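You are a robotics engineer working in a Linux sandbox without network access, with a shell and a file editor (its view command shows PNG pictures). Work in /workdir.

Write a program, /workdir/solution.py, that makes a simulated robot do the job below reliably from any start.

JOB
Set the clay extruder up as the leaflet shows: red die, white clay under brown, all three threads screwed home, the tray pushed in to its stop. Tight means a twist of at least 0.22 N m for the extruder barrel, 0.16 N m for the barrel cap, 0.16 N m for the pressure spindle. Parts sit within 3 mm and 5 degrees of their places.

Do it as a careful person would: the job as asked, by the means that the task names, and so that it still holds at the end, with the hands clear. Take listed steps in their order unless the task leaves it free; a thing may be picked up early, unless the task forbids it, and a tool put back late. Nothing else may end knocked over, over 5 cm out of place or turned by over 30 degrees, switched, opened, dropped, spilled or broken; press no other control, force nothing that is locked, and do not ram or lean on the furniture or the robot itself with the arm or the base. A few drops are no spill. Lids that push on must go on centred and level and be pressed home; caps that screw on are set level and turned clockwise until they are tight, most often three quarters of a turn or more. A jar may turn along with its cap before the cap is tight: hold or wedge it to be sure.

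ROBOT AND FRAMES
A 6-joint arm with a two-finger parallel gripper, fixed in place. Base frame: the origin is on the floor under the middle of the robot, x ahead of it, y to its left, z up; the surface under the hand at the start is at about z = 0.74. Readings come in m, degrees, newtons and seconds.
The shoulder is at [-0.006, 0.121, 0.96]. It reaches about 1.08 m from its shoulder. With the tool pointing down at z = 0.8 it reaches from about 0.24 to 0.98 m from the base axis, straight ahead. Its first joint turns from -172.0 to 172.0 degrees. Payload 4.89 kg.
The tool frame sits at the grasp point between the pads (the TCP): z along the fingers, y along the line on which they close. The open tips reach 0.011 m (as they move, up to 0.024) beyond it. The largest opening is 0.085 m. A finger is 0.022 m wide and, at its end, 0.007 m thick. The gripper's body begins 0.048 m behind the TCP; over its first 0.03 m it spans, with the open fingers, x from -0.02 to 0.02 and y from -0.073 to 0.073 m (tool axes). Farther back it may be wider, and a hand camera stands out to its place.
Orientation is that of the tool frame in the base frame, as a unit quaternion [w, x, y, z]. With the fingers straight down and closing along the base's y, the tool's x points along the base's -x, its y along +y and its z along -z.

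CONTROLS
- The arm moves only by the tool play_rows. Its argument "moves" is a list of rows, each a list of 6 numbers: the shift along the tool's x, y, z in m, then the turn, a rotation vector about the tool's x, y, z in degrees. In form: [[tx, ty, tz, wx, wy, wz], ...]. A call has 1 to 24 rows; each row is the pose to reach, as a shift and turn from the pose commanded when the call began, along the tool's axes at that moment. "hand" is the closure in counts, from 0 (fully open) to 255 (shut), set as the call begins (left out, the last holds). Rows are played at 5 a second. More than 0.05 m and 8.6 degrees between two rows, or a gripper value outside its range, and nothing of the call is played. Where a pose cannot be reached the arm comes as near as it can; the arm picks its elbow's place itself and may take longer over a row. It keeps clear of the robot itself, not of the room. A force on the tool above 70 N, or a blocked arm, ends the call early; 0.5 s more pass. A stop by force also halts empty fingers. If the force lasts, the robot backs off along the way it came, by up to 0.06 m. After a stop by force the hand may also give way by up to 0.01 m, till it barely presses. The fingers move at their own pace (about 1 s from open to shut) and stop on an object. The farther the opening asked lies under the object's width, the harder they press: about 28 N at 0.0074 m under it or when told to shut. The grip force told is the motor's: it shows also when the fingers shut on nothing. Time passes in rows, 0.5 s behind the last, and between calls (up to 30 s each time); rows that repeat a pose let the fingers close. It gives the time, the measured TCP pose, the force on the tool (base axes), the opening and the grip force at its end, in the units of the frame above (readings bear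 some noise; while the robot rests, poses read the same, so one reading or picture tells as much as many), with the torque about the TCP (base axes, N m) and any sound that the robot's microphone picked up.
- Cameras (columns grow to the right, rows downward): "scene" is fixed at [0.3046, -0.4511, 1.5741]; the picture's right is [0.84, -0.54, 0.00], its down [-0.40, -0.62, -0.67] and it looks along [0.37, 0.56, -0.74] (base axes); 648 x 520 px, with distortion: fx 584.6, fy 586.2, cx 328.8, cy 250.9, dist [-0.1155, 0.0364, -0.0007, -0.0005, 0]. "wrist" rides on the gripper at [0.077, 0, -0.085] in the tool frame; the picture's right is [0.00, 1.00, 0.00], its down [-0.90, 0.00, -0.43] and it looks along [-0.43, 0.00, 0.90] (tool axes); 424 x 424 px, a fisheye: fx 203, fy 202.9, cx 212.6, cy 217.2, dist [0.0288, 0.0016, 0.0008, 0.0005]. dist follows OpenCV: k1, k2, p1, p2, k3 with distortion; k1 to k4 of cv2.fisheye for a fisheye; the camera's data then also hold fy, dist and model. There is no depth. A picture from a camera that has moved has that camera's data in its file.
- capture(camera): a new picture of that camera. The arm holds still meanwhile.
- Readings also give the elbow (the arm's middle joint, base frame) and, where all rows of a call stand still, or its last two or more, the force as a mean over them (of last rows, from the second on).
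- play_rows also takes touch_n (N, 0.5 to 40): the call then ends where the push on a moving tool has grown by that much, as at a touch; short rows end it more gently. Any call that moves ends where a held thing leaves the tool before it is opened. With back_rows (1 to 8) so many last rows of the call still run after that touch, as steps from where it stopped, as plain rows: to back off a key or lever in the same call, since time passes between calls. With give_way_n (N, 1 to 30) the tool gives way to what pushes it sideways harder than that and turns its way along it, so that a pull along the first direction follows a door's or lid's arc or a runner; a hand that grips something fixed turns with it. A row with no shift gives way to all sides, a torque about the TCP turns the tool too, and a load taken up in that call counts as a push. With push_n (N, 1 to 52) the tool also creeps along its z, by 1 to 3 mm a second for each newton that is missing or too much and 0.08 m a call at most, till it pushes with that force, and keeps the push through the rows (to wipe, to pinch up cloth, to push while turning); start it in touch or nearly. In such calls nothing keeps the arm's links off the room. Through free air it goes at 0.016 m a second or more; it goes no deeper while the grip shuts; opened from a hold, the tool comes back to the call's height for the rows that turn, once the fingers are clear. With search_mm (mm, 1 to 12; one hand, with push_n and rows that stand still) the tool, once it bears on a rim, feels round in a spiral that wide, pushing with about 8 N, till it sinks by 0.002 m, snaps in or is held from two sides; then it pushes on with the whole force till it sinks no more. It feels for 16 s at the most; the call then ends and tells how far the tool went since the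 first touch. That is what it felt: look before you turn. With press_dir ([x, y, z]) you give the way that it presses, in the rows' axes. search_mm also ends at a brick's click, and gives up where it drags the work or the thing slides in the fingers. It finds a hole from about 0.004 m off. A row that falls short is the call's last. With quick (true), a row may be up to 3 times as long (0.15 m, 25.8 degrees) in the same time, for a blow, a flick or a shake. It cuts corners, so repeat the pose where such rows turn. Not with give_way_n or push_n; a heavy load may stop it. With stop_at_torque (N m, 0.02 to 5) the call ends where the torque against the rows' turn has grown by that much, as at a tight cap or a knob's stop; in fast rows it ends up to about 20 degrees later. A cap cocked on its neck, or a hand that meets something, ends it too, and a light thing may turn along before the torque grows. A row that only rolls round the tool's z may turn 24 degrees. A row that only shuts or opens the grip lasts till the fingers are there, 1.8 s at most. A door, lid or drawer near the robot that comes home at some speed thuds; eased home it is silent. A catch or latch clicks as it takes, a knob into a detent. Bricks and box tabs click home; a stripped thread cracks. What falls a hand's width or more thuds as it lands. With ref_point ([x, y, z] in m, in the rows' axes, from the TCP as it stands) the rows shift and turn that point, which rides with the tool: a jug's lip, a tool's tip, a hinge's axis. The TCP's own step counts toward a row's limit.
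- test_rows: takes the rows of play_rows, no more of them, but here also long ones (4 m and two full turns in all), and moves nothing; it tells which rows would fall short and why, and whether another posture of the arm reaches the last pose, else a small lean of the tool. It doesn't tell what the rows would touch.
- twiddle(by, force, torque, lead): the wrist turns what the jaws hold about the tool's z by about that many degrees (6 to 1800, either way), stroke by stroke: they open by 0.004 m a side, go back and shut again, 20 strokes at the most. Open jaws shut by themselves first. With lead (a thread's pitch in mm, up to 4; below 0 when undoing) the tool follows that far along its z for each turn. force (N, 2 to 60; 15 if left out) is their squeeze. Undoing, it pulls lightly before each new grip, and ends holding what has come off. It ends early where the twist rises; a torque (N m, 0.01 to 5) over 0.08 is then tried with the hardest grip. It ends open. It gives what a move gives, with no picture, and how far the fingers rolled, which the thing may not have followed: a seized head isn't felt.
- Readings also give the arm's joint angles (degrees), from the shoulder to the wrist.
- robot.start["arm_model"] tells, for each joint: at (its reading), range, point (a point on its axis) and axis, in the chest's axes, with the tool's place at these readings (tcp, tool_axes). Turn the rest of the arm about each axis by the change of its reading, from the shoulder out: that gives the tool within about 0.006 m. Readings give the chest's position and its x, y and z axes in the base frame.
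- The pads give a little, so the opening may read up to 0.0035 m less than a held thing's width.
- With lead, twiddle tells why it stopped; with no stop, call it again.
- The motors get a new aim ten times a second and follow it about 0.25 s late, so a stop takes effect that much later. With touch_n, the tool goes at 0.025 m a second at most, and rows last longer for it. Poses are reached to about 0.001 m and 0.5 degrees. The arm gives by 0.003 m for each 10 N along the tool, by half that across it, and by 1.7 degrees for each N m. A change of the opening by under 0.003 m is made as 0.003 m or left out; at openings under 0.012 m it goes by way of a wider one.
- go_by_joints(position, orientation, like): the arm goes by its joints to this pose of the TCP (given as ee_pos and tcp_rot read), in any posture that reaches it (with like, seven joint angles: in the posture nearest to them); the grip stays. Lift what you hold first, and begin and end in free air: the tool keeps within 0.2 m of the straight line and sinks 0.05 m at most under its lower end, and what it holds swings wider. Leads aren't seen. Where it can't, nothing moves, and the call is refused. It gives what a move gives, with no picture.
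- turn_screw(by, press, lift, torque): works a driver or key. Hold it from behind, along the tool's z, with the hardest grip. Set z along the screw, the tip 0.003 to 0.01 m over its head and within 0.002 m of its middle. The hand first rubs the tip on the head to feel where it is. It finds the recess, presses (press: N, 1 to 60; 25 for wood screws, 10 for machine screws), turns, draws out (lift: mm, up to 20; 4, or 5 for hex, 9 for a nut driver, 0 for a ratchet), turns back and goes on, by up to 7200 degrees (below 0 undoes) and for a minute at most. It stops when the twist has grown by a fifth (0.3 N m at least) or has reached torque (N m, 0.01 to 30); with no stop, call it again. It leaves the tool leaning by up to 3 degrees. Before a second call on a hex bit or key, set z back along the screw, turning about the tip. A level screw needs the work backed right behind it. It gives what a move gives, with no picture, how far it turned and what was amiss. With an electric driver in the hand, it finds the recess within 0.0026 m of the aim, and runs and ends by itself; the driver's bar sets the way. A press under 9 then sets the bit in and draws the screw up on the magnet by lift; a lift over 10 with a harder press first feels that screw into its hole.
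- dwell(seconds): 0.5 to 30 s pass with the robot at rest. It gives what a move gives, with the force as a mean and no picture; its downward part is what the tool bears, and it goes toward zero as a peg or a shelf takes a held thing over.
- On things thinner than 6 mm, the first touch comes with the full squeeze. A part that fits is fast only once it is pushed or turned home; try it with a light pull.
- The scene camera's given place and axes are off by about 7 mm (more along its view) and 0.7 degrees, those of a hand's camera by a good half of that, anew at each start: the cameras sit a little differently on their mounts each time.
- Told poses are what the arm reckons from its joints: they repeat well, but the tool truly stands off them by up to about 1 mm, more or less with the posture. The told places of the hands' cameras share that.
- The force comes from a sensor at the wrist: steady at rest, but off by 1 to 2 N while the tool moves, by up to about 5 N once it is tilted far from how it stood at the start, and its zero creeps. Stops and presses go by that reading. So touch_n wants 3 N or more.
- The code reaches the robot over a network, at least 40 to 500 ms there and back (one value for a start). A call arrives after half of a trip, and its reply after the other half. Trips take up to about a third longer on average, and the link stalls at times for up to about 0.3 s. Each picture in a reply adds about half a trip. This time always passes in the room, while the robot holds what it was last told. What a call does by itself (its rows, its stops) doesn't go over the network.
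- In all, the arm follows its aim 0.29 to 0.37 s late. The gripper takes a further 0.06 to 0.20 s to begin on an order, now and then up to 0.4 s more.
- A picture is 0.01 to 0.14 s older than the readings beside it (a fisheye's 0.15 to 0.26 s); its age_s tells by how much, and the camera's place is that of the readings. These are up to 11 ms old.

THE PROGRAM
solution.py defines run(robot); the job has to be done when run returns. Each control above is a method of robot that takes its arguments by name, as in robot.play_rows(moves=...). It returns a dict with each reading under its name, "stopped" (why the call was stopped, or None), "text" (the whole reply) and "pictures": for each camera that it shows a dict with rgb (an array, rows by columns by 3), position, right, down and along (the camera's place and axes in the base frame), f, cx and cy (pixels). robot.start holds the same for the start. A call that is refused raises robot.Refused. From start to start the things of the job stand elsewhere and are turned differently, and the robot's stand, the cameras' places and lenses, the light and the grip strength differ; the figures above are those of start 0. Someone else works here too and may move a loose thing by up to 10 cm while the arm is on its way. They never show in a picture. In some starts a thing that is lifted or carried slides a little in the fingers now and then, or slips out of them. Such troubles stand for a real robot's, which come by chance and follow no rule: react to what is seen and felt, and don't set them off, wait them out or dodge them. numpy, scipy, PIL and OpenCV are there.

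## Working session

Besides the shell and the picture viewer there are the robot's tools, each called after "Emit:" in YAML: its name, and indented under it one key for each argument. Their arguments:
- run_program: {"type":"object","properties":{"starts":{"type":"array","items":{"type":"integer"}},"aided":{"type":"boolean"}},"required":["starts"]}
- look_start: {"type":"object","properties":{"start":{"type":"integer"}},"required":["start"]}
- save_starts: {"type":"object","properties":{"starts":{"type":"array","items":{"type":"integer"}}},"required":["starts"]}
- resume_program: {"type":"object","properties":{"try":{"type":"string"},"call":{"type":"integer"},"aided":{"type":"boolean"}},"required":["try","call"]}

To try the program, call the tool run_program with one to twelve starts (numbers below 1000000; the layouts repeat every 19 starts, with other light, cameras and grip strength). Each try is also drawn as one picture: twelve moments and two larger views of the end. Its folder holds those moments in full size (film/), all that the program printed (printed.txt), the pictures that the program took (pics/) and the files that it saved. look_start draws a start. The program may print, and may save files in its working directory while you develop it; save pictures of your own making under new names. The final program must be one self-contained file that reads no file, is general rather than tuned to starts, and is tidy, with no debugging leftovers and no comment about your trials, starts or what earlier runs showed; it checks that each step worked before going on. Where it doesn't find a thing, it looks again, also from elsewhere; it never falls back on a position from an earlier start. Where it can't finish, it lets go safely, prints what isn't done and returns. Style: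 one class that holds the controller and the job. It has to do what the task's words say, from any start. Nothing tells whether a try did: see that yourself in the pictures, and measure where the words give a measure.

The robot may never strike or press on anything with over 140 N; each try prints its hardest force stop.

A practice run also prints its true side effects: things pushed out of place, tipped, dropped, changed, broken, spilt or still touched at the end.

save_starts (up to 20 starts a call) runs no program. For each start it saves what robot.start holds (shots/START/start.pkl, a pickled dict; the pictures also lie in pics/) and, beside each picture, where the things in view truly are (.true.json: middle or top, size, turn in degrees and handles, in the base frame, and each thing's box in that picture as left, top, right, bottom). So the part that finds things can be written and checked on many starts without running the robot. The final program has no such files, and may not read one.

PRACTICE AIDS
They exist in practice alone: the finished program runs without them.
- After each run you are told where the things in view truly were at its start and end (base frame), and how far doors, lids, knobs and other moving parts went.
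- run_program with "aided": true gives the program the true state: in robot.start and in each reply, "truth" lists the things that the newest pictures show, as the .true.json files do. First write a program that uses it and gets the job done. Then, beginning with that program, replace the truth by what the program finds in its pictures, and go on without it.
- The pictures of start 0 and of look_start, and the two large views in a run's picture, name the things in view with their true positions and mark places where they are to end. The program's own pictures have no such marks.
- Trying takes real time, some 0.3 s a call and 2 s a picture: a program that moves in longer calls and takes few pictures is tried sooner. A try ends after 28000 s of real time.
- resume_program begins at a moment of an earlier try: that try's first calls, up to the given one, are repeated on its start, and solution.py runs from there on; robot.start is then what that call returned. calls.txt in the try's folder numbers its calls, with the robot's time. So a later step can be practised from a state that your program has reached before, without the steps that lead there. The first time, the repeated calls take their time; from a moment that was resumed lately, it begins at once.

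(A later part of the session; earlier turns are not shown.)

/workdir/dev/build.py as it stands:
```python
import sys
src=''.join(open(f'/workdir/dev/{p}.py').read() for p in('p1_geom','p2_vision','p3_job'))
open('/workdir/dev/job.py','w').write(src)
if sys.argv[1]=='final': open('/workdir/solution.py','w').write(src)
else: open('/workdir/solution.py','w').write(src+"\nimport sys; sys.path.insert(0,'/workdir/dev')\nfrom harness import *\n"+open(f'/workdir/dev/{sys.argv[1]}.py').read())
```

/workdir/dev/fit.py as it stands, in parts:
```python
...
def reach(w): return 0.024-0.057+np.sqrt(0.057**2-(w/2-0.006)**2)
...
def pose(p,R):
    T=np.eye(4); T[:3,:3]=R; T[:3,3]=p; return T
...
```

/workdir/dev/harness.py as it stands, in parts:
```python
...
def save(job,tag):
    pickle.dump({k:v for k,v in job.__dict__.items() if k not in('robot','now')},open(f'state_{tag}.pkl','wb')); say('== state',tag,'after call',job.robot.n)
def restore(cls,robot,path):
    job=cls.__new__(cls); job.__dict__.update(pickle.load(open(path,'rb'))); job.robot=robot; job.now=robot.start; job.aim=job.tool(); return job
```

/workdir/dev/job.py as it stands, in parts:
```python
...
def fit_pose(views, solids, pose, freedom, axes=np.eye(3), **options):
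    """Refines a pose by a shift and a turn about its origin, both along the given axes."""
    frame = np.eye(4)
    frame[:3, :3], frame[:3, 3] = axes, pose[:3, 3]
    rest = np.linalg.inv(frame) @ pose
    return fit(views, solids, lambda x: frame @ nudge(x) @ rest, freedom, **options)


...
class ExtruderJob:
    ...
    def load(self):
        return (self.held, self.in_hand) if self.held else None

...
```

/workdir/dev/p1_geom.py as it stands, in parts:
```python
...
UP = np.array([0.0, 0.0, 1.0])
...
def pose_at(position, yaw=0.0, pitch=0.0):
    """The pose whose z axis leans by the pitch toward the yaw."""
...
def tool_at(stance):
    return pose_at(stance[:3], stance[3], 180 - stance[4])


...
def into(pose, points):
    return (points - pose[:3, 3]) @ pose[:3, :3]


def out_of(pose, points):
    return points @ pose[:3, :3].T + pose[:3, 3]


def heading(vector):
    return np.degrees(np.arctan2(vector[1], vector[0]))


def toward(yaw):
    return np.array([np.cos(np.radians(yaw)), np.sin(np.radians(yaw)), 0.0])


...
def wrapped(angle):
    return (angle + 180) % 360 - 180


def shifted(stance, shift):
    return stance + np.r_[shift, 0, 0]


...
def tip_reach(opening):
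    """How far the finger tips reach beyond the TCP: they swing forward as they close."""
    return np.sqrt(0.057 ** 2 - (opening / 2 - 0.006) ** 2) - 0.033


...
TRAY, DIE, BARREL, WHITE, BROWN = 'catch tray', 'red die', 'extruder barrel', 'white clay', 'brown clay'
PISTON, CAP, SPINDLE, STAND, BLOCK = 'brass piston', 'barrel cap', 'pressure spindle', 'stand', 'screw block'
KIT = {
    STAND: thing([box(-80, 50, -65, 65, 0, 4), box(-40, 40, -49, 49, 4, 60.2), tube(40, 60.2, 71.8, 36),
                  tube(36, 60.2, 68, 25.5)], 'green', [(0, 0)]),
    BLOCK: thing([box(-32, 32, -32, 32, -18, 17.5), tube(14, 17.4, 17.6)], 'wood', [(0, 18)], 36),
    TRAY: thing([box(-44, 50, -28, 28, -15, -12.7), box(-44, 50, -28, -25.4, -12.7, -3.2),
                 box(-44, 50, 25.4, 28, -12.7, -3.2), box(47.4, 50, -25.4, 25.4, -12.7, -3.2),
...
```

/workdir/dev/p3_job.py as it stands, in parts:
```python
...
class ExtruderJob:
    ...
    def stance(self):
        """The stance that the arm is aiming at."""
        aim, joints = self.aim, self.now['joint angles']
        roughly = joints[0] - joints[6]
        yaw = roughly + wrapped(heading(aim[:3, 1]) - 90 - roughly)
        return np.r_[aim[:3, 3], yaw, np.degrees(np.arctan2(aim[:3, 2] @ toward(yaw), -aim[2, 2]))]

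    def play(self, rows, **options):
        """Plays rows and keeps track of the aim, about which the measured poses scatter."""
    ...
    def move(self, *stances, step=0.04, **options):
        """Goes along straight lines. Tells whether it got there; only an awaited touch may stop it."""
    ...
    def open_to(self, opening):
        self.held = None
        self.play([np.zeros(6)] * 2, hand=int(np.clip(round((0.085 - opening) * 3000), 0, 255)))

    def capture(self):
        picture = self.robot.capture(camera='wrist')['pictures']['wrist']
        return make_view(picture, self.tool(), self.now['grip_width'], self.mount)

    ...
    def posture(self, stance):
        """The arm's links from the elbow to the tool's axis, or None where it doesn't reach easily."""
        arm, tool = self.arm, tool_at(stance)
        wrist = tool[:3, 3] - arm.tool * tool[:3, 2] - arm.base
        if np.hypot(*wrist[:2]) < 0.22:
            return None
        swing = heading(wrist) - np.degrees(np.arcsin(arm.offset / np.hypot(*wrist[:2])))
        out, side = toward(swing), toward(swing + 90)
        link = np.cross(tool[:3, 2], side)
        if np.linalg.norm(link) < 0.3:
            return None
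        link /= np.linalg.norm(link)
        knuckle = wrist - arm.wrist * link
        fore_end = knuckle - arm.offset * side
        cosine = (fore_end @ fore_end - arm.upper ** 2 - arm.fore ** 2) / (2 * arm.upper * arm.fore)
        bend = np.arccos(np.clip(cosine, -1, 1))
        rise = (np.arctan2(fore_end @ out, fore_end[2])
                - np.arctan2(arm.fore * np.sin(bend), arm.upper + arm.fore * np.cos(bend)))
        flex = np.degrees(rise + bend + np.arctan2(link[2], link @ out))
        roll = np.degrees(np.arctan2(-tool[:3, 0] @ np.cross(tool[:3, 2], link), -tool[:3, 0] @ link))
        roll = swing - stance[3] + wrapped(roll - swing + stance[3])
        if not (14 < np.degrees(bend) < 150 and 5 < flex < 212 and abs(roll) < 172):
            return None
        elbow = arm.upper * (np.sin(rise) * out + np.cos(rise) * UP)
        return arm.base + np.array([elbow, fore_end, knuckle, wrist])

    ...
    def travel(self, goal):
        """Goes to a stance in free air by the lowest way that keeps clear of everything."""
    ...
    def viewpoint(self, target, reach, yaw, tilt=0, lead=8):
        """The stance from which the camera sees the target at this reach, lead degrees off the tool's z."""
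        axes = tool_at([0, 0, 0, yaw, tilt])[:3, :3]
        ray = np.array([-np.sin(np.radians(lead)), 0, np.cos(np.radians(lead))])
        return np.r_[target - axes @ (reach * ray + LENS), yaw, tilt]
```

```bash
cd /workdir; cat > dev/t7.py <<'E'
import pickle,sys,re,collections; sys.path.insert(0,'dev')
from job import *
np.set_printoptions(precision=2,suppress=True,linewidth=200)
s0,out,arm=pickle.load(open('runs/008_start0/reach.pkl','rb')); print(arm)
c=collections.Counter(re.sub(r'[-\d.]+','#',t) for g,t in out)
for t,n in c.most_common(8): print(n,t[:420])
E
python3 dev/t7.py
```

```text
namespace(base=array([0.06, 0.  , 0.96]), offset=np.float64(0.13401756680316285), upper=np.float64(0.4250139224696702), fore=np.float64(0.39203919265261766), wrist=np.float64(0.1000745527224), tool=np.float64(0.24203546))
662 every row is in reach
36 would fall short: row # (row #: joint # at its end (# is at the shoulder); short by # m and # degrees; no clear posture reaches the last pose from here; it does with the tool turned by [#, #, #] degrees about the base axes)
31 would fall short: row # (row #: joint # at its end (# is at the shoulder); short by # m and # degrees; another posture of the arm reaches the last pose)
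23 would fall short: row #, #, # (row #: joint # at its end (# is at the shoulder); short by # m and # degrees; no clear posture reaches the last pose from here)
22 would fall short: row #, # (row #: joint # at its end (# is at the shoulder); short by # m and # degrees; no clear posture reaches the last pose from here; it does with the tool turned by [#, #, #] degrees about the base axes)
19 would fall short: row # (row #: the arm would meet the robot's body; short by # m and # degrees; no clear posture reaches the last pose from here; it does with the tool turned by [#, #, #] degrees about the base axes)
15 would fall short: row #, # (row #: joint # at its end (# is at the shoulder); short by # m and # degrees; no clear posture reaches the last pose from here)
11 would fall short: row #, #, #, # (row #: joint # at its end (# is at the shoulder); short by # m and # degrees; no clear posture reaches the last pose from here)
```

```bash
cd /workdir; cat >> dev/t7.py <<'E'
def ik(stance):
    tool=tool_at(stance)
    wrist = tool[:3, 3] - arm.tool * tool[:3, 2] - arm.base
    rr=np.hypot(*wrist[:2])
    swing = heading(wrist) - np.degrees(np.arcsin(min(1,arm.offset / rr)))
    out, side = toward(swing), toward(swing + 90)
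    link = np.cross(tool[:3, 2], side); sn=np.linalg.norm(link); link/=sn
    knuckle = wrist - arm.wrist * link
    fore_end = knuckle - arm.offset * side
    cosine = (fore_end @ fore_end - arm.upper ** 2 - arm.fore ** 2) / (2 * arm.upper * arm.fore)
    bend = np.arccos(np.clip(cosine, -1, 1))
    rise = (np.arctan2(fore_end @ out, fore_end[2]) - np.arctan2(arm.fore * np.sin(bend), arm.upper + arm.fore * np.cos(bend)))
    flex = np.degrees(rise + bend + np.arctan2(link[2], link @ out))
    roll = np.degrees(np.arctan2(-tool[:3, 0] @ np.cross(tool[:3, 2], link), -tool[:3, 0] @ link))
    roll = swing - stance[3] + wrapped(roll - swing + stance[3])
    return np.array([rr,np.degrees(rise),np.degrees(bend),flex,np.degrees(np.arccos(tool[:3,2]@side)),roll,cosine])
rows=[]
for g,t in out:
    first=None; why='ok'
    m=re.match(r'would fall short: row (\d+).*?\(row \d+: (.*?);',t)
    if m: first=int(m[1]); why=m[2][:22]
    for k in range(1,13):
        if first and k>first: break
        rows.append((ik(s0+(g-s0)*k/12),why if k==first else 'ok'))
print(collections.Counter(w for q,w in rows))
for w in sorted({w for q,w in rows}):
    Q=np.array([q for q,x in rows if x==w]); print(w,len(Q)); print('  min',Q.min(0)); print('  max',Q.max(0))
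for q,w in rows:
    if 'meet' in w and q[2]<152: print(q)
Q=np.array([q for q,x in rows if x=='ok']); print('ok with large flex'); print(Q[Q[:,3]>215][::4])
E
python3 dev/t7.py | tail -n +10
```

```text
Counter({'ok': 10245, 'joint 3 at its end (1 ': 129, 'the arm would meet the': 57, 'joint 6 at its end (1 ': 42, 'the arm is stretched': 5, 'joint 4 at its end (1 ': 4, 'joint 4, 6 at its end ': 1})
joint 3 at its end (1  129
  min [   0.73   61.84    0.     12.     29.7  -173.37    0.36]
  max [  0.98  91.87  68.8  191.56 144.34 176.52   1.54]
joint 4 at its end (1  4
  min [   0.24   51.31  139.87  276.41   62.21 -169.79   -0.87]
  max [  0.29  59.   150.14 281.07 125.62 177.36  -0.76]
joint 4, 6 at its end  1
  min [   0.22   68.92  153.43  288.36   78.81 -184.94   -0.89]
  max [   0.22   68.92  153.43  288.36   78.81 -184.94   -0.89]
joint 6 at its end (1  42
  min [   0.22  -18.36   11.51   14.73   31.64 -198.46   -0.96]
  max [  0.9   78.54 164.53 259.49 109.28 181.61   0.98]
ok 10245
  min [   0.22  -41.25    0.      2.82    6.02 -177.69   -0.94]
  max [  0.93  93.42 160.12 272.86 167.7  176.64   1.04]
the arm is stretched 5
  min [   0.92   76.18    0.     34.79   13.53 -155.07    1.17]
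  max [   0.97   89.36    0.     41.98   58.27 -136.81    1.43]
the arm would meet the 57
  min [   0.18  -56.79   23.81   62.96   22.5  -181.15   -0.98]
  max [  0.91  82.98 168.51 284.51 162.9  170.77   0.91]
[  0.63  52.19 100.05 158.13 157.4  -96.38  -0.17]
[  0.74  55.03  79.59 136.88 152.39 -92.54   0.18]
[  0.8   59.21  65.63 118.25 159.09 -82.96   0.41]
[  0.8   52.17  65.08 119.09 154.18 -92.03   0.42]
[   0.42   23.86  136.25  182.57  149.21 -115.7    -0.72]
[   0.8    58.66   65.29  137.9   150.44 -105.94    0.42]
[  0.5   33.58 123.63 181.09 150.4   63.02  -0.55]
[  0.44  43.81 130.8  199.4  153.45  62.69  -0.65]
[   0.64   50.68   97.9   161.95  146.83 -105.85   -0.14]
[  0.85  68.89  46.99 141.4  156.04  62.41   0.68]
[   0.47   35.59  128.08  177.36  156.12 -104.91   -0.62]
[   0.68   47.87   91.64  153.95  152.89 -106.13   -0.03]
[  0.51  37.88 122.95 169.37 155.13 -99.39  -0.54]
[  0.83  63.85  55.13 139.86 149.48  66.12   0.57]
[  0.48  49.88 121.75 205.13 155.92  54.06  -0.53]
[  0.91  82.38  23.81 109.03 153.02  86.82   0.91]
[   0.74   57.12   76.96  159.33  154.02 -117.68    0.23]
[  0.73  50.33  80.94 142.01 148.73  77.49   0.16]
[  0.75  82.98  53.68 198.76 162.9   26.84   0.59]
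[  0.66  47.24  95.01 132.7  157.78 -79.7   -0.09]
[  0.36  20.5  145.33 187.49 150.48  65.48  -0.82]
[  0.36  47.94 139.87 231.17 152.66  43.24  -0.76]
[   0.69   55.33   87.94  169.63  150.28 -119.7     0.04]
ok with large flex
[[   0.44   31.43  126.64  220.34   87.33   -1.4    -0.6 ]
 [   0.44   31.54  125.98  218.84  100.57    5.73   -0.59]
 [   0.65   59.67   80.86  217.93   80.33   -2.15    0.16]
 [   0.35   38.85  139.91  240.96  104.42    7.48   -0.77]
 [   0.35   23.65  142.2   223.16  110.86   12.87   -0.79]
 [   0.32   35.66  143.2   247.97  105.15    5.69   -0.8 ]
 [   0.5    51.05  113.38  227.43   81.86   -4.13   -0.4 ]
 [   0.42   47.11  127.31  236.86   55.99  -16.28   -0.61]
 [   0.47   59.23  113.21  243.46   98.29 -177.16   -0.39]
 [   0.33   43.62  146.16  232.07   18.08  133.73   -0.83]
 [   0.57   58.45  100.22  217.41  125.46 -160.59   -0.18]
 [   0.27   42.64  150.61  264.88  113.26    7.47   -0.87]
 [   0.54   67.2    97.5   237.27  125.1  -169.77   -0.13]
 [   0.3    30.04  151.84  226.85   36.85  141.3    -0.88]
 [   0.63   67.9    85.13  215.23  120.14   14.83    0.08]
 [   0.39   39.96  133.49  235.21  101.54    6.13   -0.69]
 [   0.47   41.29  121.85  217.51  102.47    8.8    -0.53]
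 [   0.33   44.27  140.34  253.5   111.65    8.11   -0.77]
 [   0.53   48.45  108.92  219.56  119.86   14.71   -0.32]
 [   0.24   46.91  157.4   265.15   78.67   -6.26   -0.92]
 [   0.36   34.13  144.1   216.84   30.79  132.9    -0.81]
 [   0.33   30.92  145.01  228.8    83.58   -4.84   -0.82]
 [   0.4    28.65  133.75  221.65   68.57  -12.26   -0.69]
 [   0.31   32.85  152.32  220.78   64.41  -31.09   -0.89]
 [   0.35   29.15  145.31  217.55  130.72   34.89   -0.82]
 [   0.4    30.26  131.28  225.64  107.07    8.11   -0.66]]
```

```bash
cd /workdir; python3 - <<'E'
p='dev/p3_job.py'; s=open(p).read()
s=s.replace("        if np.linalg.norm(link) < 0.3:\n","        if not -0.8 < tool[:3, 2] @ side < 0.94:\n")
s=s.replace("5 < flex < 212","0 < flex < 250")
open(p,'w').write(s)
E
cat > dev/explib.py <<'E'
NAMES={TRAY:'catch tray',DIE:'star die',BARREL:'extruder barrel',WHITE:'white clay roll',BROWN:'brown clay roll',PISTON:'brass piston',CAP:'barrel cap',SPINDLE:'pressure spindle',BLOCK:'screw block'}
def true_pose(t,name):
    yaw=t['yaw']+{TRAY:90,SPINDLE:-90}.get(name,0)
    return pose_at(t['centre'],yaw,t['tilt'])
def tr(j,name):
    t=j.robot.truth.get(NAMES[name])
    if t: say('   truth',name,t['centre'],t['yaw'],t['tilt'],{a:b for a,b in t.items() if a not in('name','centre','size','yaw','tilt','foot_top_z','box')})
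def st(*a): return np.array(a,float)
def measure(j,name,yaw=0,free=(.004,.004,.0005,1e-3,1e-3,1e-3),lead=20,d=0.16):
    j.travel(j.viewpoint(j.places[name][:3,3],d,yaw,0,lead)); v=j.capture()
    o=fit_pose([v],KIT[name].solids,j.places[name],free); j.places[name]=o.pose; say('  measured',name,o.pose[:3,3],o.x[3:],round(o.support,2)); tr(j,name); return v
def inhand(j):
    v=j.capture(); T=j.tool()
    o=fit_pose([v],KIT[j.held].solids,T@j.in_hand,[.003,.001,.003,.5,5,.5],T[:3,:3]); say('  in hand',j.held,o.x[:3]*1000,o.x[3:],round(o.support,2),'prior',(T@j.in_hand)[:3,3]); tr(j,j.held); return np.linalg.inv(T)@o.pose
def take(j,name,point,yaw,tilt,width,extra=0.02,lift=0.04,squeeze=0.015):
    s=np.r_[point,yaw,tilt]; z=tool_at(s)[:3,2]; s=shifted(s,-z*tip_reach(width))
    j.open_to(width+extra); j.travel(shifted(s,-z*0.05)); j.capture(); j.move(s,touch_n=6)
    j.open_to(width-squeeze); j.held=name; j.in_hand=np.linalg.inv(j.tool())@j.places.pop(name); say('in_hand',j.in_hand[:3,3]); j.in_hand[1,3]=0
    j.move(shifted(j.stance(),lift*UP),step=0.015); inhand(j)
def top(j,name,yaw=0,**k):
    p=KIT[name]; take(j,name,j.places[name][:3,3]+UP*(p.length/2-p.depth),yaw,0,p.width,**k)
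def over(j,point,yaw=0):
    a=j.in_hand[:3,2]; tilt=np.degrees(np.arctan2(-a[0],-a[2]))
    s=st(0,0,0,yaw,tilt); bottom=out_of(tool_at(s)@j.in_hand,-UP*KIT[j.held].length/2)
    return shifted(s,point-bottom)
def bottom(j): 
    b=out_of(j.tool()@j.in_hand,-UP*KIT[j.held].length/2); say('   bottom rel stand',into(j.places[STAND],b)*1000)
E
cat > dev/e3.py <<'E'
exec(open('/workdir/dev/explib.py').read())
def run(robot):
    r=Spy(robot); j=restore(ExtruderJob,r,'/workdir/runs/007_start0/state_die.pkl'); S=j.places[STAND]
    seat=out_of(S,UP*0.072)
    j.open_to(0.06); v=measure(j,BARREL,free=(.004,.004,.0005,1e-3,1e-3,3),lead=25,d=0.19)
    P=j.places[BARREL]; yaw=heading(P[:3,2]); 
    s=st(0,0,0,yaw,-45); z=tool_at(s)[:3,2]
    take(j,BARREL,out_of(P,UP*0.005)+z*0.012,yaw,-45,0.036,0.024,0.05)
    spot=np.array([0.62,0.29,j.table])
    j.travel(over(j,spot+0.03*UP,0)); inhand(j)
    j.move(over(j,spot-0.004*UP,0),touch_n=4); bottom(j); inhand(j)
    j.places[BARREL]=j.tool()@j.in_hand
    j.open_to(0.07); j.move(shifted(j.stance(),-0.06*j.tool()[:3,2])); j.capture(); tr(j,BARREL)
    j.places[BARREL]=pose_at(np.r_[j.places[BARREL][:2,3],j.table+0.05])
    measure(j,BARREL,d=0.19,lead=25); top(j,BARREL,100)
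    j.travel(over(j,seat+0.02*UP,150)); inhand(j); save(j,'barrel')
    j.move(over(j,seat-0.02*UP,150),touch_n=5); bottom(j); inhand(j)
    j.play([np.zeros(6)]*5,push_n=8); bottom(j); save(j,'barrel2')
    for i in range(10):
        j.play([[0,0,0,0,0,7.5*(k+1)] for k in range(4)],push_n=6,stop_at_torque=0.25); bottom(j)
        if j.now['stopped']: break
    inhand(j); r.dwell(seconds=0.5)
E
python3 dev/build.py e3
```

```text
(no output)
```

Emit:
resume_program:
  try: "007_start0"
  call: 81
  aided: true

```text
start 0: the program ran to its end; ended at 167 s after 44 calls; force stops 0; side effects: extruder barrel is still touched; picture: runs/009_start0/film.png
truly, at the start (base frame, m): star die middle [0.632, 0.142, 0.762], turned -84.0 degrees; white clay roll middle [0.775, 0.05, 0.754], turned 10.0 degrees; brown clay roll middle [0.818, 0.125, 0.754], turned 77.0 degrees; brass piston middle [0.844, -0.252, 0.748], turned 148.0 degrees; catch tray middle [0.637, 0.318, 0.755], turned -160.0 degrees; extruder barrel middle [0.849, 0.313, 0.762], turned -156.0 degrees; barrel cap middle [0.613, -0.156, 0.75], turned 177.0 degrees; pressure spindle middle [0.694, -0.11, 0.761], turned 1.0 degrees; roof beam middle [0.632, 0.427, 0.759], turned 0.0 degrees; square die middle [0.568, 0.135, 0.762], turned -84.0 degrees; roof beam middle [0.632, 0.465, 0.759], turned 0.0 degrees
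truly, at the end (base frame, m): white clay roll middle [0.775, 0.05, 0.754], turned 10.0 degrees; brown clay roll middle [0.818, 0.125, 0.754], turned 77.0 degrees; brass piston middle [0.844, -0.252, 0.748], turned 148.0 degrees; catch tray middle [0.654, 0.025, 0.76], turned -90.0 degrees; extruder barrel middle [0.665, 0.025, 0.857], turned -73.0 degrees; barrel cap middle [0.613, -0.156, 0.75], turned 177.0 degrees; pressure spindle middle [0.694, -0.11, 0.761], turned 1.0 degrees; coil die middle [0.695, 0.149, 0.762], turned -84.0 degrees; die board middle [0.632, 0.142, 0.749], turned -84.0 degrees; square die middle [0.568, 0.135, 0.762], turned -84.0 degrees; screw block middle [0.81, -0.145, 0.758], turned -90.0 degrees; extruder leaflet middle [0.984, 0.025, 0.873], turned -90.0 degrees; roof beam middle [0.632, 0.427, 0.759], turned 0.0 degrees
```

```bash
cd /workdir; d=$(ls -d runs/* | tail -1); echo $d; cut -c1-250 $d/log.txt
```

```text
runs/009_start0
1 play 2 {'hand': 75} t 102.0 [0.6648, 0.0266, 0.8761] j6 -10.4 F [-0.1, 0.1, -0.3] [0.01, -0.03, 0.0] w 0.0597 0.2 mean force: [-0.12, 0.07, -0.42]
2 play 10  t 104.7 [0.8466, 0.3128, 0.8502] j6 12.9 F [-0.6, -0.1, 0.1] [0.02, -0.06, 0.02] w 0.0597 0.1
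3 capture
  measured extruder barrel [0.8499 0.3146 0.7618] [ 0.     -0.     -0.8466] 0.67
   truth extruder barrel [0.849, 0.313, 0.762] -156.0 95 {}
4 play 2 {'hand': 75} t 105.9 [0.8469, 0.3124, 0.8504] j6 12.9 F [-0.2, -0.1, 0.3] [0.02, -0.02, 0.02] w 0.0597 0.0 mean force: [-0.3, -0.1, 0.09]
5 play 23  t 111.2 [0.806, 0.2951, 0.8053] j6 169.9 F [2.0, 1.6, 0.0] [-0.08, 0.21, -0.05] w 0.0597 0.1
6 capture
7 play 3 {'touch_n': 6} t 114.2 [0.8387, 0.3095, 0.7693] j6 170.4 F [1.9, 1.9, 0.4] [-0.15, 0.21, -0.06] w 0.0597 0.2
8 play 2 {'hand': 192} t 115.8 [0.8387, 0.3095, 0.7694] j6 170.4 F [1.9, 1.7, 0.4] [-0.13, 0.2, -0.05] w 0.036 27.5 mean force: [1.95, 1.75, 0.47]
in_hand [ 0.0033 -0.0003  0.0141]
9 play 5  t 117.5 [0.8395, 0.3092, 0.8194] j6 170.4 F [2.2, 1.8, -1.9] [-0.09, 0.17, -0.05] w 0.036 27.8
10 capture
  in hand extruder barrel [-0.1109 -0.1102 -0.8594] [ 0.3808 -2.4874 -0.4338] 0.47 prior [0.8508 0.3141 0.8117]
   truth extruder barrel [0.85, 0.312, 0.812] -145.0 95 {}
11 play 24  t 123.1 [0.6391, 0.2924, 0.8496] j6 36.4 F [1.7, 2.4, -1.2] [-0.23, 0.2, -0.25] w 0.036 27.4
12 play 5  t 124.8 [0.6119, 0.2901, 0.8319] j6 14.3 F [2.3, 2.5, -0.9] [-0.19, 0.24, -0.25] w 0.036 28.0
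13 capture
  in hand extruder barrel [-0.4659  0.9364 -1.7308] [ 0.4637  0.6744 -0.5584] 0.64 prior [0.6206 0.2901 0.8203]
   truth extruder barrel [0.62, 0.289, 0.822] 179.0 0 {}
14 play 2 {'touch_n': 4} t 127.1 [0.612, 0.29, 0.8004] j6 14.3 F [1.8, 2.6, 0.2] [-0.19, 0.19, -0.29] w 0.036 28.0 stopped in row 2: the force on the tool changed by as much as was asked; the commanded pose now lies on the row's line, as far along as
   bottom rel stand [-43.4446 263.7741  -0.9783]
15 capture
  in hand extruder barrel [ 0.147   1.0059 -0.0925] [ 0.607  -2.4046 -0.6924] 0.61 prior [0.6207 0.29   0.7888]
   truth extruder barrel [0.62, 0.289, 0.79] 179.0 0 {}
16 play 2 {'hand': 45} t 128.9 [0.612, 0.29, 0.8004] j6 14.3 F [2.1, 2.4, 0.4] [-0.18, 0.22, -0.26] w 0.0699 0.0 mean force: [2.08, 2.44, 0.28]
17 play 3  t 130.1 [0.566, 0.2901, 0.8391] j6 15.9 F [2.8, 2.5, -0.3] [-0.18, 0.19, -0.25] w 0.0699 0.0
18 capture
   truth extruder barrel [0.62, 0.289, 0.79] 179.0 0 {}
19 play 8  t 132.5 [0.6174, 0.2903, 0.8767] j6 15.3 F [-0.4, -0.4, 0.0] [0.06, -0.05, 0.01] w 0.0699 0.1
20 capture
  measured extruder barrel [0.6202 0.291  0.7883] [-0. -0. -0.] 0.67
   truth extruder barrel [0.62, 0.289, 0.79] 179.0 0 {}
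21 play 2 {'hand': 87} t 134.0 [0.6174, 0.2903, 0.8766] j6 15.3 F [-0.5, -0.3, -0.2] [0.04, -0.07, 0.01] w 0.056 0.0 mean force: [-0.41, -0.34, -0.26]
22 play 15  t 137.7 [0.6199, 0.2911, 0.8808] j6 -84.8 F [-0.3, -0.1, 0.1] [0.02, -0.04, 0.02] w 0.056 0.0
23 capture
24 play 3 {'touch_n': 6} t 140.6 [0.6204, 0.2912, 0.8311] j6 -84.7 F [0.0, -0.1, 0.4] [0.03, 0.0, 0.0] w 0.056 0.1
25 play 2 {'hand': 192} t 142.5 [0.6203, 0.2912, 0.8312] j6 -84.7 F [-0.4, 0.2, 0.4] [-0.01, -0.01, 0.01] w 0.0351 28.2 mean force: [-0.25, -0.05, 0.47]
in_hand [0.0002 0.0002 0.0429]
26 play 4  t 143.9 [0.6202, 0.291, 0.8707] j6 -84.7 F [-0.2, 0.2, -1.4] [-0.01, -0.03, -0.01] w 0.0351 28.0
27 capture
  in hand extruder barrel [-2.0264  0.2971  2.6173] [-0.1784  1.4106  0.0024] 0.59 prior [0.6203 0.2909 0.8278]
   truth extruder barrel [0.62, 0.289, 0.83] 179.0 0 {}
28 play 12  t 147.1 [0.6657, 0.0268, 0.925] j6 -160.3 F [-0.5, 0.2, -1.0] [-0.04, -0.08, 0.0] w 0.0351 27.4
29 capture
  in hand extruder barrel [-1.703  -0.3564  3.0556] [-0.0078  1.5134  0.0001] 0.63 prior [0.6657 0.0265 0.8821]
   truth extruder barrel [0.666, 0.025, 0.884] -131.0 1 {}
== state barrel after call 29
30 play 3 {'touch_n': 5} t 149.2 [0.6648, 0.0265, 0.8997] j6 -160.4 F [-0.2, -0.1, 0.6] [0.02, -0.06, 0.02] w 0.0351 27.7 stopped in row 2: the force on the tool changed by as much as was asked; the commanded pose now lies on the row's line, as far a
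   bottom rel stand [-0.4335 -0.6845 67.0845]
31 capture
  in hand extruder barrel [-2.2426 -0.0963  2.8577] [ 0.2574  1.5135 -0.0037] 0.62 prior [0.6649 0.0262 0.8568]
   truth extruder barrel [0.665, 0.025, 0.859] -132.0 0 {}
32 play 5 {'push_n': 8} t 151.0 [0.6649, 0.0265, 0.8997] j6 -160.3 F [-3.2, -2.3, 5.1] [0.03, -0.02, 0.03] w 0.0351 27.7 mean force: [-3.1, -2.33, 5.33]
   bottom rel stand [-0.5622 -0.8157 67.0854]
== state barrel2 after call 32
33 play 4 {'push_n': 6, 'stop_at_torque': 0.25} t 152.4 [0.6651, 0.0267, 0.8995] j6 -130.4 F [-2.6, -2.3, 5.2] [0.04, 0.03, 0.03] w 0.0351 27.6
   bottom rel stand [-0.5128 -0.4294 66.8845]
34 play 4 {'push_n': 6, 'stop_at_torque': 0.25} t 153.9 [0.6653, 0.0267, 0.8991] j6 -100.5 F [-0.7, -0.6, 5.1] [0.06, 0.01, 0.06] w 0.0351 27.9
   bottom rel stand [-0.6407 -0.2007 66.4851]
35 play 4 {'push_n': 6, 'stop_at_torque': 0.25} t 155.3 [0.6655, 0.0266, 0.8989] j6 -70.6 F [-1.2, -0.5, 5.0] [-0.01, -0.03, 0.05] w 0.0351 27.6
   bottom rel stand [-0.2991 -0.158  66.284 ]
36 play 4 {'push_n': 6, 'stop_at_torque': 0.25} t 156.7 [0.6657, 0.0263, 0.8988] j6 -40.6 F [-0.8, -0.4, 5.3] [-0.02, 0.04, 0.06] w 0.0351 27.4
   bottom rel stand [ 0.0311 -0.2176 66.1834]
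37 play 4 {'push_n': 6, 'stop_at_torque': 0.25} t 158.2 [0.6658, 0.0259, 0.8986] j6 -10.6 F [-0.5, -4.4, 5.0] [0.0, 0.03, 0.05] w 0.0351 27.6
   bottom rel stand [ 0.3641 -0.4621 65.9831]
38 play 4 {'push_n': 6, 'stop_at_torque': 0.25} t 159.6 [0.6658, 0.0257, 0.8984] j6 19.4 F [-0.4, -3.5, 4.9] [-0.04, 0.04, 0.05] w 0.0351 28.1
   bottom rel stand [ 0.4317 -0.7666 65.7829]
39 play 4 {'push_n': 6, 'stop_at_torque': 0.25} t 161.1 [0.6656, 0.0257, 0.8982] j6 49.6 F [-0.7, -3.6, 4.3] [0.01, 0.03, 0.05] w 0.0348 28.0
   bottom rel stand [ 0.2248 -1.3113 65.5835]
40 play 4 {'push_n': 6, 'stop_at_torque': 0.25} t 162.6 [0.6654, 0.0257, 0.8981] j6 79.7 F [-2.5, -1.8, 3.1] [-0.13, 0.11, 0.07] w 0.0348 27.6
   bottom rel stand [ 0.0021 -0.7739 65.4829]
41 play 4 {'push_n': 6, 'stop_at_torque': 0.25} t 164.1 [0.6652, 0.0258, 0.8979] j6 109.6 F [-2.8, -2.4, 2.8] [0.02, -0.05, 0.05] w 0.0348 27.8
   bottom rel stand [-0.2587 -0.8028 65.2828]
42 play 4 {'push_n': 6, 'stop_at_torque': 0.25} t 165.5 [0.6651, 0.0259, 0.8978] j6 139.4 F [-3.0, -2.4, 5.3] [0.02, -0.02, 0.04] w 0.0348 28.0
   bottom rel stand [-0.3692 -0.5634 65.1829]
43 capture
  in hand extruder barrel [ 0.5929 -0.1149 -1.968 ] [-0.5435 -1.2062 -0.005 ] 0.57 prior [0.6651 0.026  0.8549]
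   truth extruder barrel [0.665, 0.025, 0.857] -73.0 0 {}
44 dwel 0 {'seconds': 0.5} t 166.7 [0.6651, 0.0259, 0.8978] j6 139.4 F [-2.9, -2.4, 5.5] [0.02, -0.01, 0.07] w 0.0348 27.7 mean force: [-2.87, -2.45, 5.36]
```

```bash
cd /workdir; tail -3 runs/009_start0/calls.txt | cut -c1-200; cat > dev/e3.py <<'E'
exec(open('/workdir/dev/explib.py').read())
def run(robot):
    r=Spy(robot); j=restore(ExtruderJob,r,'/workdir/runs/009_start0/state_barrel2.pkl'); S=j.places[STAND]
    for i in range(2):
        j.now=r.twiddle(by=720,force=28,torque=0.33,lead=2.4); j.aim=j.tool(); j.capture(); tr(j,BARREL)
E
python3 dev/build.py e3
```

```text
123 165.5 s play_rows
124 165.5 s capture
125 166.7 s dwell
```

Emit:
resume_program:
  try: "009_start0"
  call: 125
  aided: true

```text
start 0: the program ran to its end; ended at 245 s after 4 calls; force stops 0; side effects: none; picture: runs/010_start0/film.png
truly, at the start (base frame, m): star die middle [0.632, 0.142, 0.762], turned -84.0 degrees; white clay roll middle [0.775, 0.05, 0.754], turned 10.0 degrees; brown clay roll middle [0.818, 0.125, 0.754], turned 77.0 degrees; brass piston middle [0.844, -0.252, 0.748], turned 148.0 degrees; catch tray middle [0.637, 0.318, 0.755], turned -160.0 degrees; extruder barrel middle [0.849, 0.313, 0.762], turned -156.0 degrees; barrel cap middle [0.613, -0.156, 0.75], turned 177.0 degrees; pressure spindle middle [0.694, -0.11, 0.761], turned 1.0 degrees; roof beam middle [0.632, 0.427, 0.759], turned 0.0 degrees; square die middle [0.568, 0.135, 0.762], turned -84.0 degrees; roof beam middle [0.632, 0.465, 0.759], turned 0.0 degrees
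truly, at the end (base frame, m): white clay roll middle [0.775, 0.05, 0.754], turned 10.0 degrees; brown clay roll middle [0.818, 0.125, 0.754], turned 77.0 degrees; brass piston middle [0.844, -0.252, 0.748], turned 148.0 degrees; catch tray middle [0.654, 0.025, 0.76], turned -90.0 degrees; extruder barrel middle [0.665, 0.025, 0.853], turned -144.0 degrees; barrel cap middle [0.613, -0.156, 0.75], turned 177.0 degrees; pressure spindle middle [0.694, -0.11, 0.761], turned 1.0 degrees; coil die middle [0.695, 0.149, 0.762], turned -84.0 degrees; die board middle [0.632, 0.142, 0.749], turned -84.0 degrees; square die middle [0.568, 0.135, 0.762], turned -84.0 degrees; screw block middle [0.81, -0.145, 0.758], turned -90.0 degrees; extruder leaflet middle [0.984, 0.025, 0.873], turned -90.0 degrees
```

```bash
cd /workdir; d=$(ls -d runs/* | tail -1); echo $d; cut -c1-700 $d/log.txt
```

```text
runs/010_start0
1 twid 0 {'by': 720, 'force': 28, 'torque': 0.33, 'lead': 2.4} t 219.8 [0.6655, 0.0261, 0.8952] j6 139.4 F [-0.3, 0.0, 0.2] [0.02, -0.03, 0.01] w 0.0525 0.0 mean force: [-0.22, -0.04, 0.15] fingers rolled: 720.0 strokes: 5
2 capture
   truth extruder barrel [0.665, 0.025, 0.853] -75.0 0 {}
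3 twid 0 {'by': 720, 'force': 28, 'torque': 0.33, 'lead': 2.4} t 244.5 [0.6648, 0.0264, 0.8946] j6 30.9 F [0.2, 0.0, -0.4] [0.02, 0.04, 0.02] w 0.0528 0.0 mean force: [0.17, -0.12, -0.24] fingers rolled: 62.0 strokes: 3 stopped: the twist at the wrist rose to the torque asked for
4 capture
   truth extruder barrel [0.665, 0.025, 0.853] -144.0 0 {}
```

```bash
cd /workdir; cat > dev/e3.py <<'E'
exec(open('/workdir/dev/explib.py').read())
def run(robot):
    r=Spy(robot); j=restore(ExtruderJob,r,'/workdir/runs/009_start0/state_barrel2.pkl'); S=j.places[STAND]; j.held=None
    s=j.stance(); s[3]=100; j.move(s); j.open_to(0.0)
    for i in range(28):
        j.play([[0,0,0,0,0,5]]*3)
    j.capture(); tr(j,BARREL)
E
python3 dev/build.py e3
```

```text
(no output)
```

Emit:
resume_program:
  try: "010_start0"
  call: 126
  aided: true

```text
start 0: the program ran to its end; ended at 265 s after 32 calls; force stops 0; side effects: extruder barrel is still touched; picture: runs/011_start0/film.png
truly, at the start (base frame, m): star die middle [0.632, 0.142, 0.762], turned -84.0 degrees; white clay roll middle [0.775, 0.05, 0.754], turned 10.0 degrees; brown clay roll middle [0.818, 0.125, 0.754], turned 77.0 degrees; brass piston middle [0.844, -0.252, 0.748], turned 148.0 degrees; catch tray middle [0.637, 0.318, 0.755], turned -160.0 degrees; extruder barrel middle [0.849, 0.313, 0.762], turned -156.0 degrees; barrel cap middle [0.613, -0.156, 0.75], turned 177.0 degrees; pressure spindle middle [0.694, -0.11, 0.761], turned 1.0 degrees; roof beam middle [0.632, 0.427, 0.759], turned 0.0 degrees; square die middle [0.568, 0.135, 0.762], turned -84.0 degrees; roof beam middle [0.632, 0.465, 0.759], turned 0.0 degrees
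truly, at the end (base frame, m): white clay roll middle [0.775, 0.05, 0.754], turned 10.0 degrees; brown clay roll middle [0.818, 0.125, 0.754], turned 77.0 degrees; brass piston middle [0.844, -0.252, 0.748], turned 148.0 degrees; catch tray middle [0.654, 0.025, 0.76], turned -90.0 degrees; extruder barrel middle [0.665, 0.025, 0.853], turned -144.0 degrees; barrel cap middle [0.613, -0.156, 0.75], turned 177.0 degrees; pressure spindle middle [0.694, -0.11, 0.761], turned 1.0 degrees; coil die middle [0.695, 0.149, 0.762], turned -84.0 degrees; die board middle [0.632, 0.142, 0.749], turned -84.0 degrees; square die middle [0.568, 0.135, 0.762], turned -84.0 degrees; screw block middle [0.81, -0.145, 0.758], turned -90.0 degrees; extruder leaflet middle [0.984, 0.025, 0.873], turned -90.0 degrees
```

```bash
cd /workdir; d=$(ls -d runs/* | tail -1); echo $d; cut -c1-170 $d/log.txt | sed 's/mean force.*\]//'
```

```text
runs/011_start0
1 play 24  t 225.2 [0.6658, 0.0258, 0.8953] j6 -29.5 F [0.1, 0.1, 0.2] [0.01, 0.02, 0.0] w 0.0525 0.0
2 play 12  t 228.3 [0.666, 0.0258, 0.8955] j6 -110.2 F [-0.1, -0.2, -0.1] [0.07, 0.0, 0.02] w 0.0525 0.0
3 play 2 {'hand': 255} t 229.9 [0.6654, 0.0257, 0.8955] j6 -110.1 F [-2.5, -0.9, 1.2] [0.05, 0.35, -0.03] w 0.0357 27.7 
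4 play 3  t 231.2 [0.6654, 0.0257, 0.8954] j6 -105.1 F [-1.0, 0.3, 1.7] [-0.02, 0.31, -0.02] w 0.0357 27.7 
5 play 3  t 232.4 [0.6653, 0.0257, 0.8954] j6 -100.3 F [-0.9, 0.2, 1.5] [0.05, 0.32, -0.04] w 0.0357 27.4 
6 play 3  t 233.7 [0.6653, 0.0257, 0.8954] j6 -95.4 F [-1.1, -0.1, 2.2] [0.06, 0.34, -0.02] w 0.0357 27.7 
7 play 3  t 234.9 [0.6653, 0.0257, 0.8953] j6 -90.3 F [-0.1, 0.0, 1.1] [0.05, 0.28, -0.01] w 0.0357 27.7 
8 play 3  t 236.1 [0.6653, 0.0257, 0.8953] j6 -85.2 F [-0.2, 0.2, -0.3] [-0.03, -0.31, 0.0] w 0.0357 27.9 
9 play 3  t 237.4 [0.6652, 0.0258, 0.8952] j6 -80.1 F [0.8, -0.2, 0.1] [-0.01, -0.34, -0.02] w 0.0357 27.6 
10 play 3  t 238.6 [0.6652, 0.0258, 0.8952] j6 -75.3 F [-0.5, 0.4, 0.5] [-0.1, -0.26, -0.02] w 0.0357 27.7 
11 play 3  t 239.9 [0.6652, 0.0258, 0.8951] j6 -70.4 F [0.0, -0.3, 0.2] [-0.04, -0.27, -0.01] w 0.0357 27.9 
12 play 3  t 241.1 [0.6652, 0.0258, 0.8951] j6 -65.2 F [0.1, -0.3, 0.2] [-0.05, -0.31, 0.01] w 0.0357 28.1 
13 play 3  t 242.3 [0.6652, 0.0258, 0.8951] j6 -60.2 F [1.2, -0.6, 0.0] [0.07, -0.01, -0.01] w 0.0357 28.4 
14 play 3  t 243.6 [0.6652, 0.0258, 0.895] j6 -55.3 F [-0.5, 0.2, 0.3] [-0.1, -0.09, -0.02] w 0.0357 27.9 
15 play 3  t 244.8 [0.6652, 0.0259, 0.895] j6 -50.4 F [-1.2, 0.4, 0.9] [-0.1, -0.14, 0.09] w 0.0357 27.6 
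16 play 3  t 246.1 [0.6651, 0.026, 0.895] j6 -45.4 F [0.0, 0.2, 0.0] [-0.06, -0.02, 0.13] w 0.0351 27.5 
17 play 3  t 247.3 [0.6653, 0.026, 0.8951] j6 -40.5 F [-0.7, -0.1, 1.6] [0.04, 0.08, 0.2] w 0.0348 27.5 
18 play 3  t 248.6 [0.6655, 0.0261, 0.8951] j6 -35.8 F [0.3, 0.1, 0.6] [-0.02, 0.04, 0.34] w 0.0348 27.5 
19 play 3  t 249.8 [0.6659, 0.0263, 0.8951] j6 -31.0 F [1.0, -0.4, 0.1] [0.02, 0.02, 0.52] w 0.0348 28.0 
20 play 3  t 251.1 [0.6659, 0.0262, 0.895] j6 -26.0 F [0.5, -0.7, 0.0] [-0.04, 0.03, 0.44] w 0.0357 28.1 
21 play 3  t 252.3 [0.666, 0.0262, 0.895] j6 -20.6 F [-0.3, -0.1, 0.6] [0.04, 0.03, 0.36] w 0.036 28.0 
22 play 3  t 253.5 [0.6658, 0.0261, 0.895] j6 -15.7 F [-0.7, 0.2, 0.4] [-0.14, 0.02, 0.23] w 0.036 28.5 
23 play 3  t 254.8 [0.666, 0.026, 0.8951] j6 -10.5 F [0.1, -0.8, 0.5] [0.23, 0.01, 0.1] w 0.0357 28.0 
24 play 3  t 256.0 [0.6659, 0.0259, 0.8953] j6 -5.3 F [0.6, -0.3, -0.2] [-0.15, -0.04, -0.07] w 0.0351 27.8 
25 play 3  t 257.2 [0.6661, 0.0258, 0.8953] j6 -1.1 F [3.5, -2.2, 0.1] [0.0, -0.2, 0.39] w 0.0348 27.6 
26 play 3  t 258.5 [0.6656, 0.0258, 0.8953] j6 4.0 F [1.3, -2.3, 0.1] [0.0, -0.1, 0.4] w 0.0357 27.4 
27 play 3  t 259.8 [0.6655, 0.0258, 0.8952] j6 9.1 F [-0.3, -0.4, 0.1] [0.02, -0.05, 0.33] w 0.036 28.0 
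28 play 3  t 261.0 [0.6655, 0.0257, 0.8952] j6 14.1 F [-0.1, -0.6, -0.1] [0.11, -0.02, 0.28] w 0.036 28.0 
29 play 3  t 262.2 [0.6657, 0.0256, 0.8952] j6 19.6 F [-0.7, -0.8, -0.4] [0.2, -0.11, 0.13] w 0.0357 27.9 
30 play 3  t 263.5 [0.6658, 0.0254, 0.8952] j6 24.5 F [0.1, -0.6, 0.4] [-0.1, 0.06, 0.03] w 0.0351 27.7 
31 play 3  t 264.7 [0.6653, 0.0261, 0.8952] j6 29.0 F [-1.2, 0.9, 0.8] [0.02, -0.04, 0.38] w 0.0348 27.9 
32 capture
   truth extruder barrel [0.665, 0.025, 0.853] -144.0 0 {}
```

```bash
cd /workdir; tail -1 runs/010_start0/calls.txt; cat > dev/e3.py <<'E'
exec(open('/workdir/dev/explib.py').read())
def run(robot):
    r=Spy(robot); j=restore(ExtruderJob,r,'/workdir/runs/009_start0/state_barrel2.pkl'); S=j.places[STAND]; j.held=None
    j.places[BARREL]=S@pose_at(UP*0.113); mouth=out_of(S,UP*0.163)
    j.move(shifted(j.stance(),0.05*UP))
    def peek():
        j.travel(j.viewpoint(mouth,0.135,0,0,2)); j.capture()
    peek()
    for name,sq in ((WHITE,0.002),(BROWN,0.015),(PISTON,0.015)):
        j.open_to(0.05); measure(j,name,yaw=0 if name!=WHITE else 0); top(j,name,90 if name==WHITE else 0,squeeze=sq)
        j.travel(over(j,mouth+0.012*UP,0)); inhand(j); save(j,name.split()[0])
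        j.move(over(j,mouth-0.02*UP,0),touch_n=4); bottom(j); inhand(j)
        j.open_to(KIT[name].width+0.012); j.move(shifted(j.stance(),0.03*UP)); peek(); tr(j,name)
    j.open_to(0.07); measure(j,CAP); top(j,CAP,0)
    j.travel(over(j,mouth+0.012*UP,100)); inhand(j); save(j,'cap')
    j.move(over(j,mouth-0.02*UP,100),touch_n=4); bottom(j); inhand(j); save(j,'cap2')
    j.play([np.zeros(6)]*5,push_n=6); bottom(j)
    for i in range(4):
        j.play([[0,0,0,0,0,7.5*(k+1)] for k in range(8)],push_n=6,stop_at_torque=0.2); bottom(j)
        if j.now['stopped']: break
    inhand(j); j.held=None
    for i in range(3):
        j.now=r.twiddle(by=1080,force=28,torque=0.26,lead=2); j.aim=j.tool(); j.capture(); tr(j,CAP)
        if j.now['stopped']: break
    save(j,'capped')
E
python3 dev/build.py e3
```

```text
129 244.5 s capture
```

Emit:
resume_program:
  try: "010_start0"
  call: 129
  aided: true

```text
start 0: the program crashed; ended at 309 s after 50 calls; force stops 0; side effects: none; picture: runs/012_start0/film.png
truly, at the start (base frame, m): star die middle [0.632, 0.142, 0.762], turned -84.0 degrees; white clay roll middle [0.775, 0.05, 0.754], turned 10.0 degrees; brown clay roll middle [0.818, 0.125, 0.754], turned 77.0 degrees; brass piston middle [0.844, -0.252, 0.748], turned 148.0 degrees; catch tray middle [0.637, 0.318, 0.755], turned -160.0 degrees; extruder barrel middle [0.849, 0.313, 0.762], turned -156.0 degrees; barrel cap middle [0.613, -0.156, 0.75], turned 177.0 degrees; pressure spindle middle [0.694, -0.11, 0.761], turned 1.0 degrees; roof beam middle [0.632, 0.427, 0.759], turned 0.0 degrees; square die middle [0.568, 0.135, 0.762], turned -84.0 degrees; roof beam middle [0.632, 0.465, 0.759], turned 0.0 degrees
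truly, at the end (base frame, m): white clay roll middle [0.773, 0.124, 0.754], turned 18.0 degrees; brass piston middle [0.774, -0.227, 0.748], turned 147.0 degrees; catch tray middle [0.654, 0.025, 0.76], turned -90.0 degrees; extruder barrel middle [0.665, 0.025, 0.853], turned -144.0 degrees; barrel cap middle [0.613, -0.156, 0.75], turned 177.0 degrees; pressure spindle middle [0.694, -0.11, 0.761], turned 1.0 degrees; screw block middle [0.81, -0.145, 0.758], turned -90.0 degrees; extruder leaflet middle [0.984, 0.025, 0.873], turned -90.0 degrees; coil die middle [0.695, 0.149, 0.762], turned -84.0 degrees; die board middle [0.632, 0.142, 0.749], turned -84.0 degrees
Traceback (most recent call last):
  File "solution.py", line 490, in run
    j.travel(over(j,mouth+0.012*UP,0)); inhand(j); save(j,name.split()[0])
    ~~~~~~~~^^^^^^^^^^^^^^^^^^^^^^^^^^
  File "solution.py", line 469, in travel
    return self.move(*way, goal)
           ~~~~~~~~~^^^^^^^^^^^^
  File "solution.py", line 379, in move
    self.play(rows + rows[-1:], **options)
    ~~~~~~~~~^^^^^^^^^^^^^^^^^^^^^^^^^^^^^
  File "solution.py", line 372, in play
    raise RuntimeError(f'the {name} slipped out of the fingers')
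RuntimeError: the brass piston slipped out of the fingers
```

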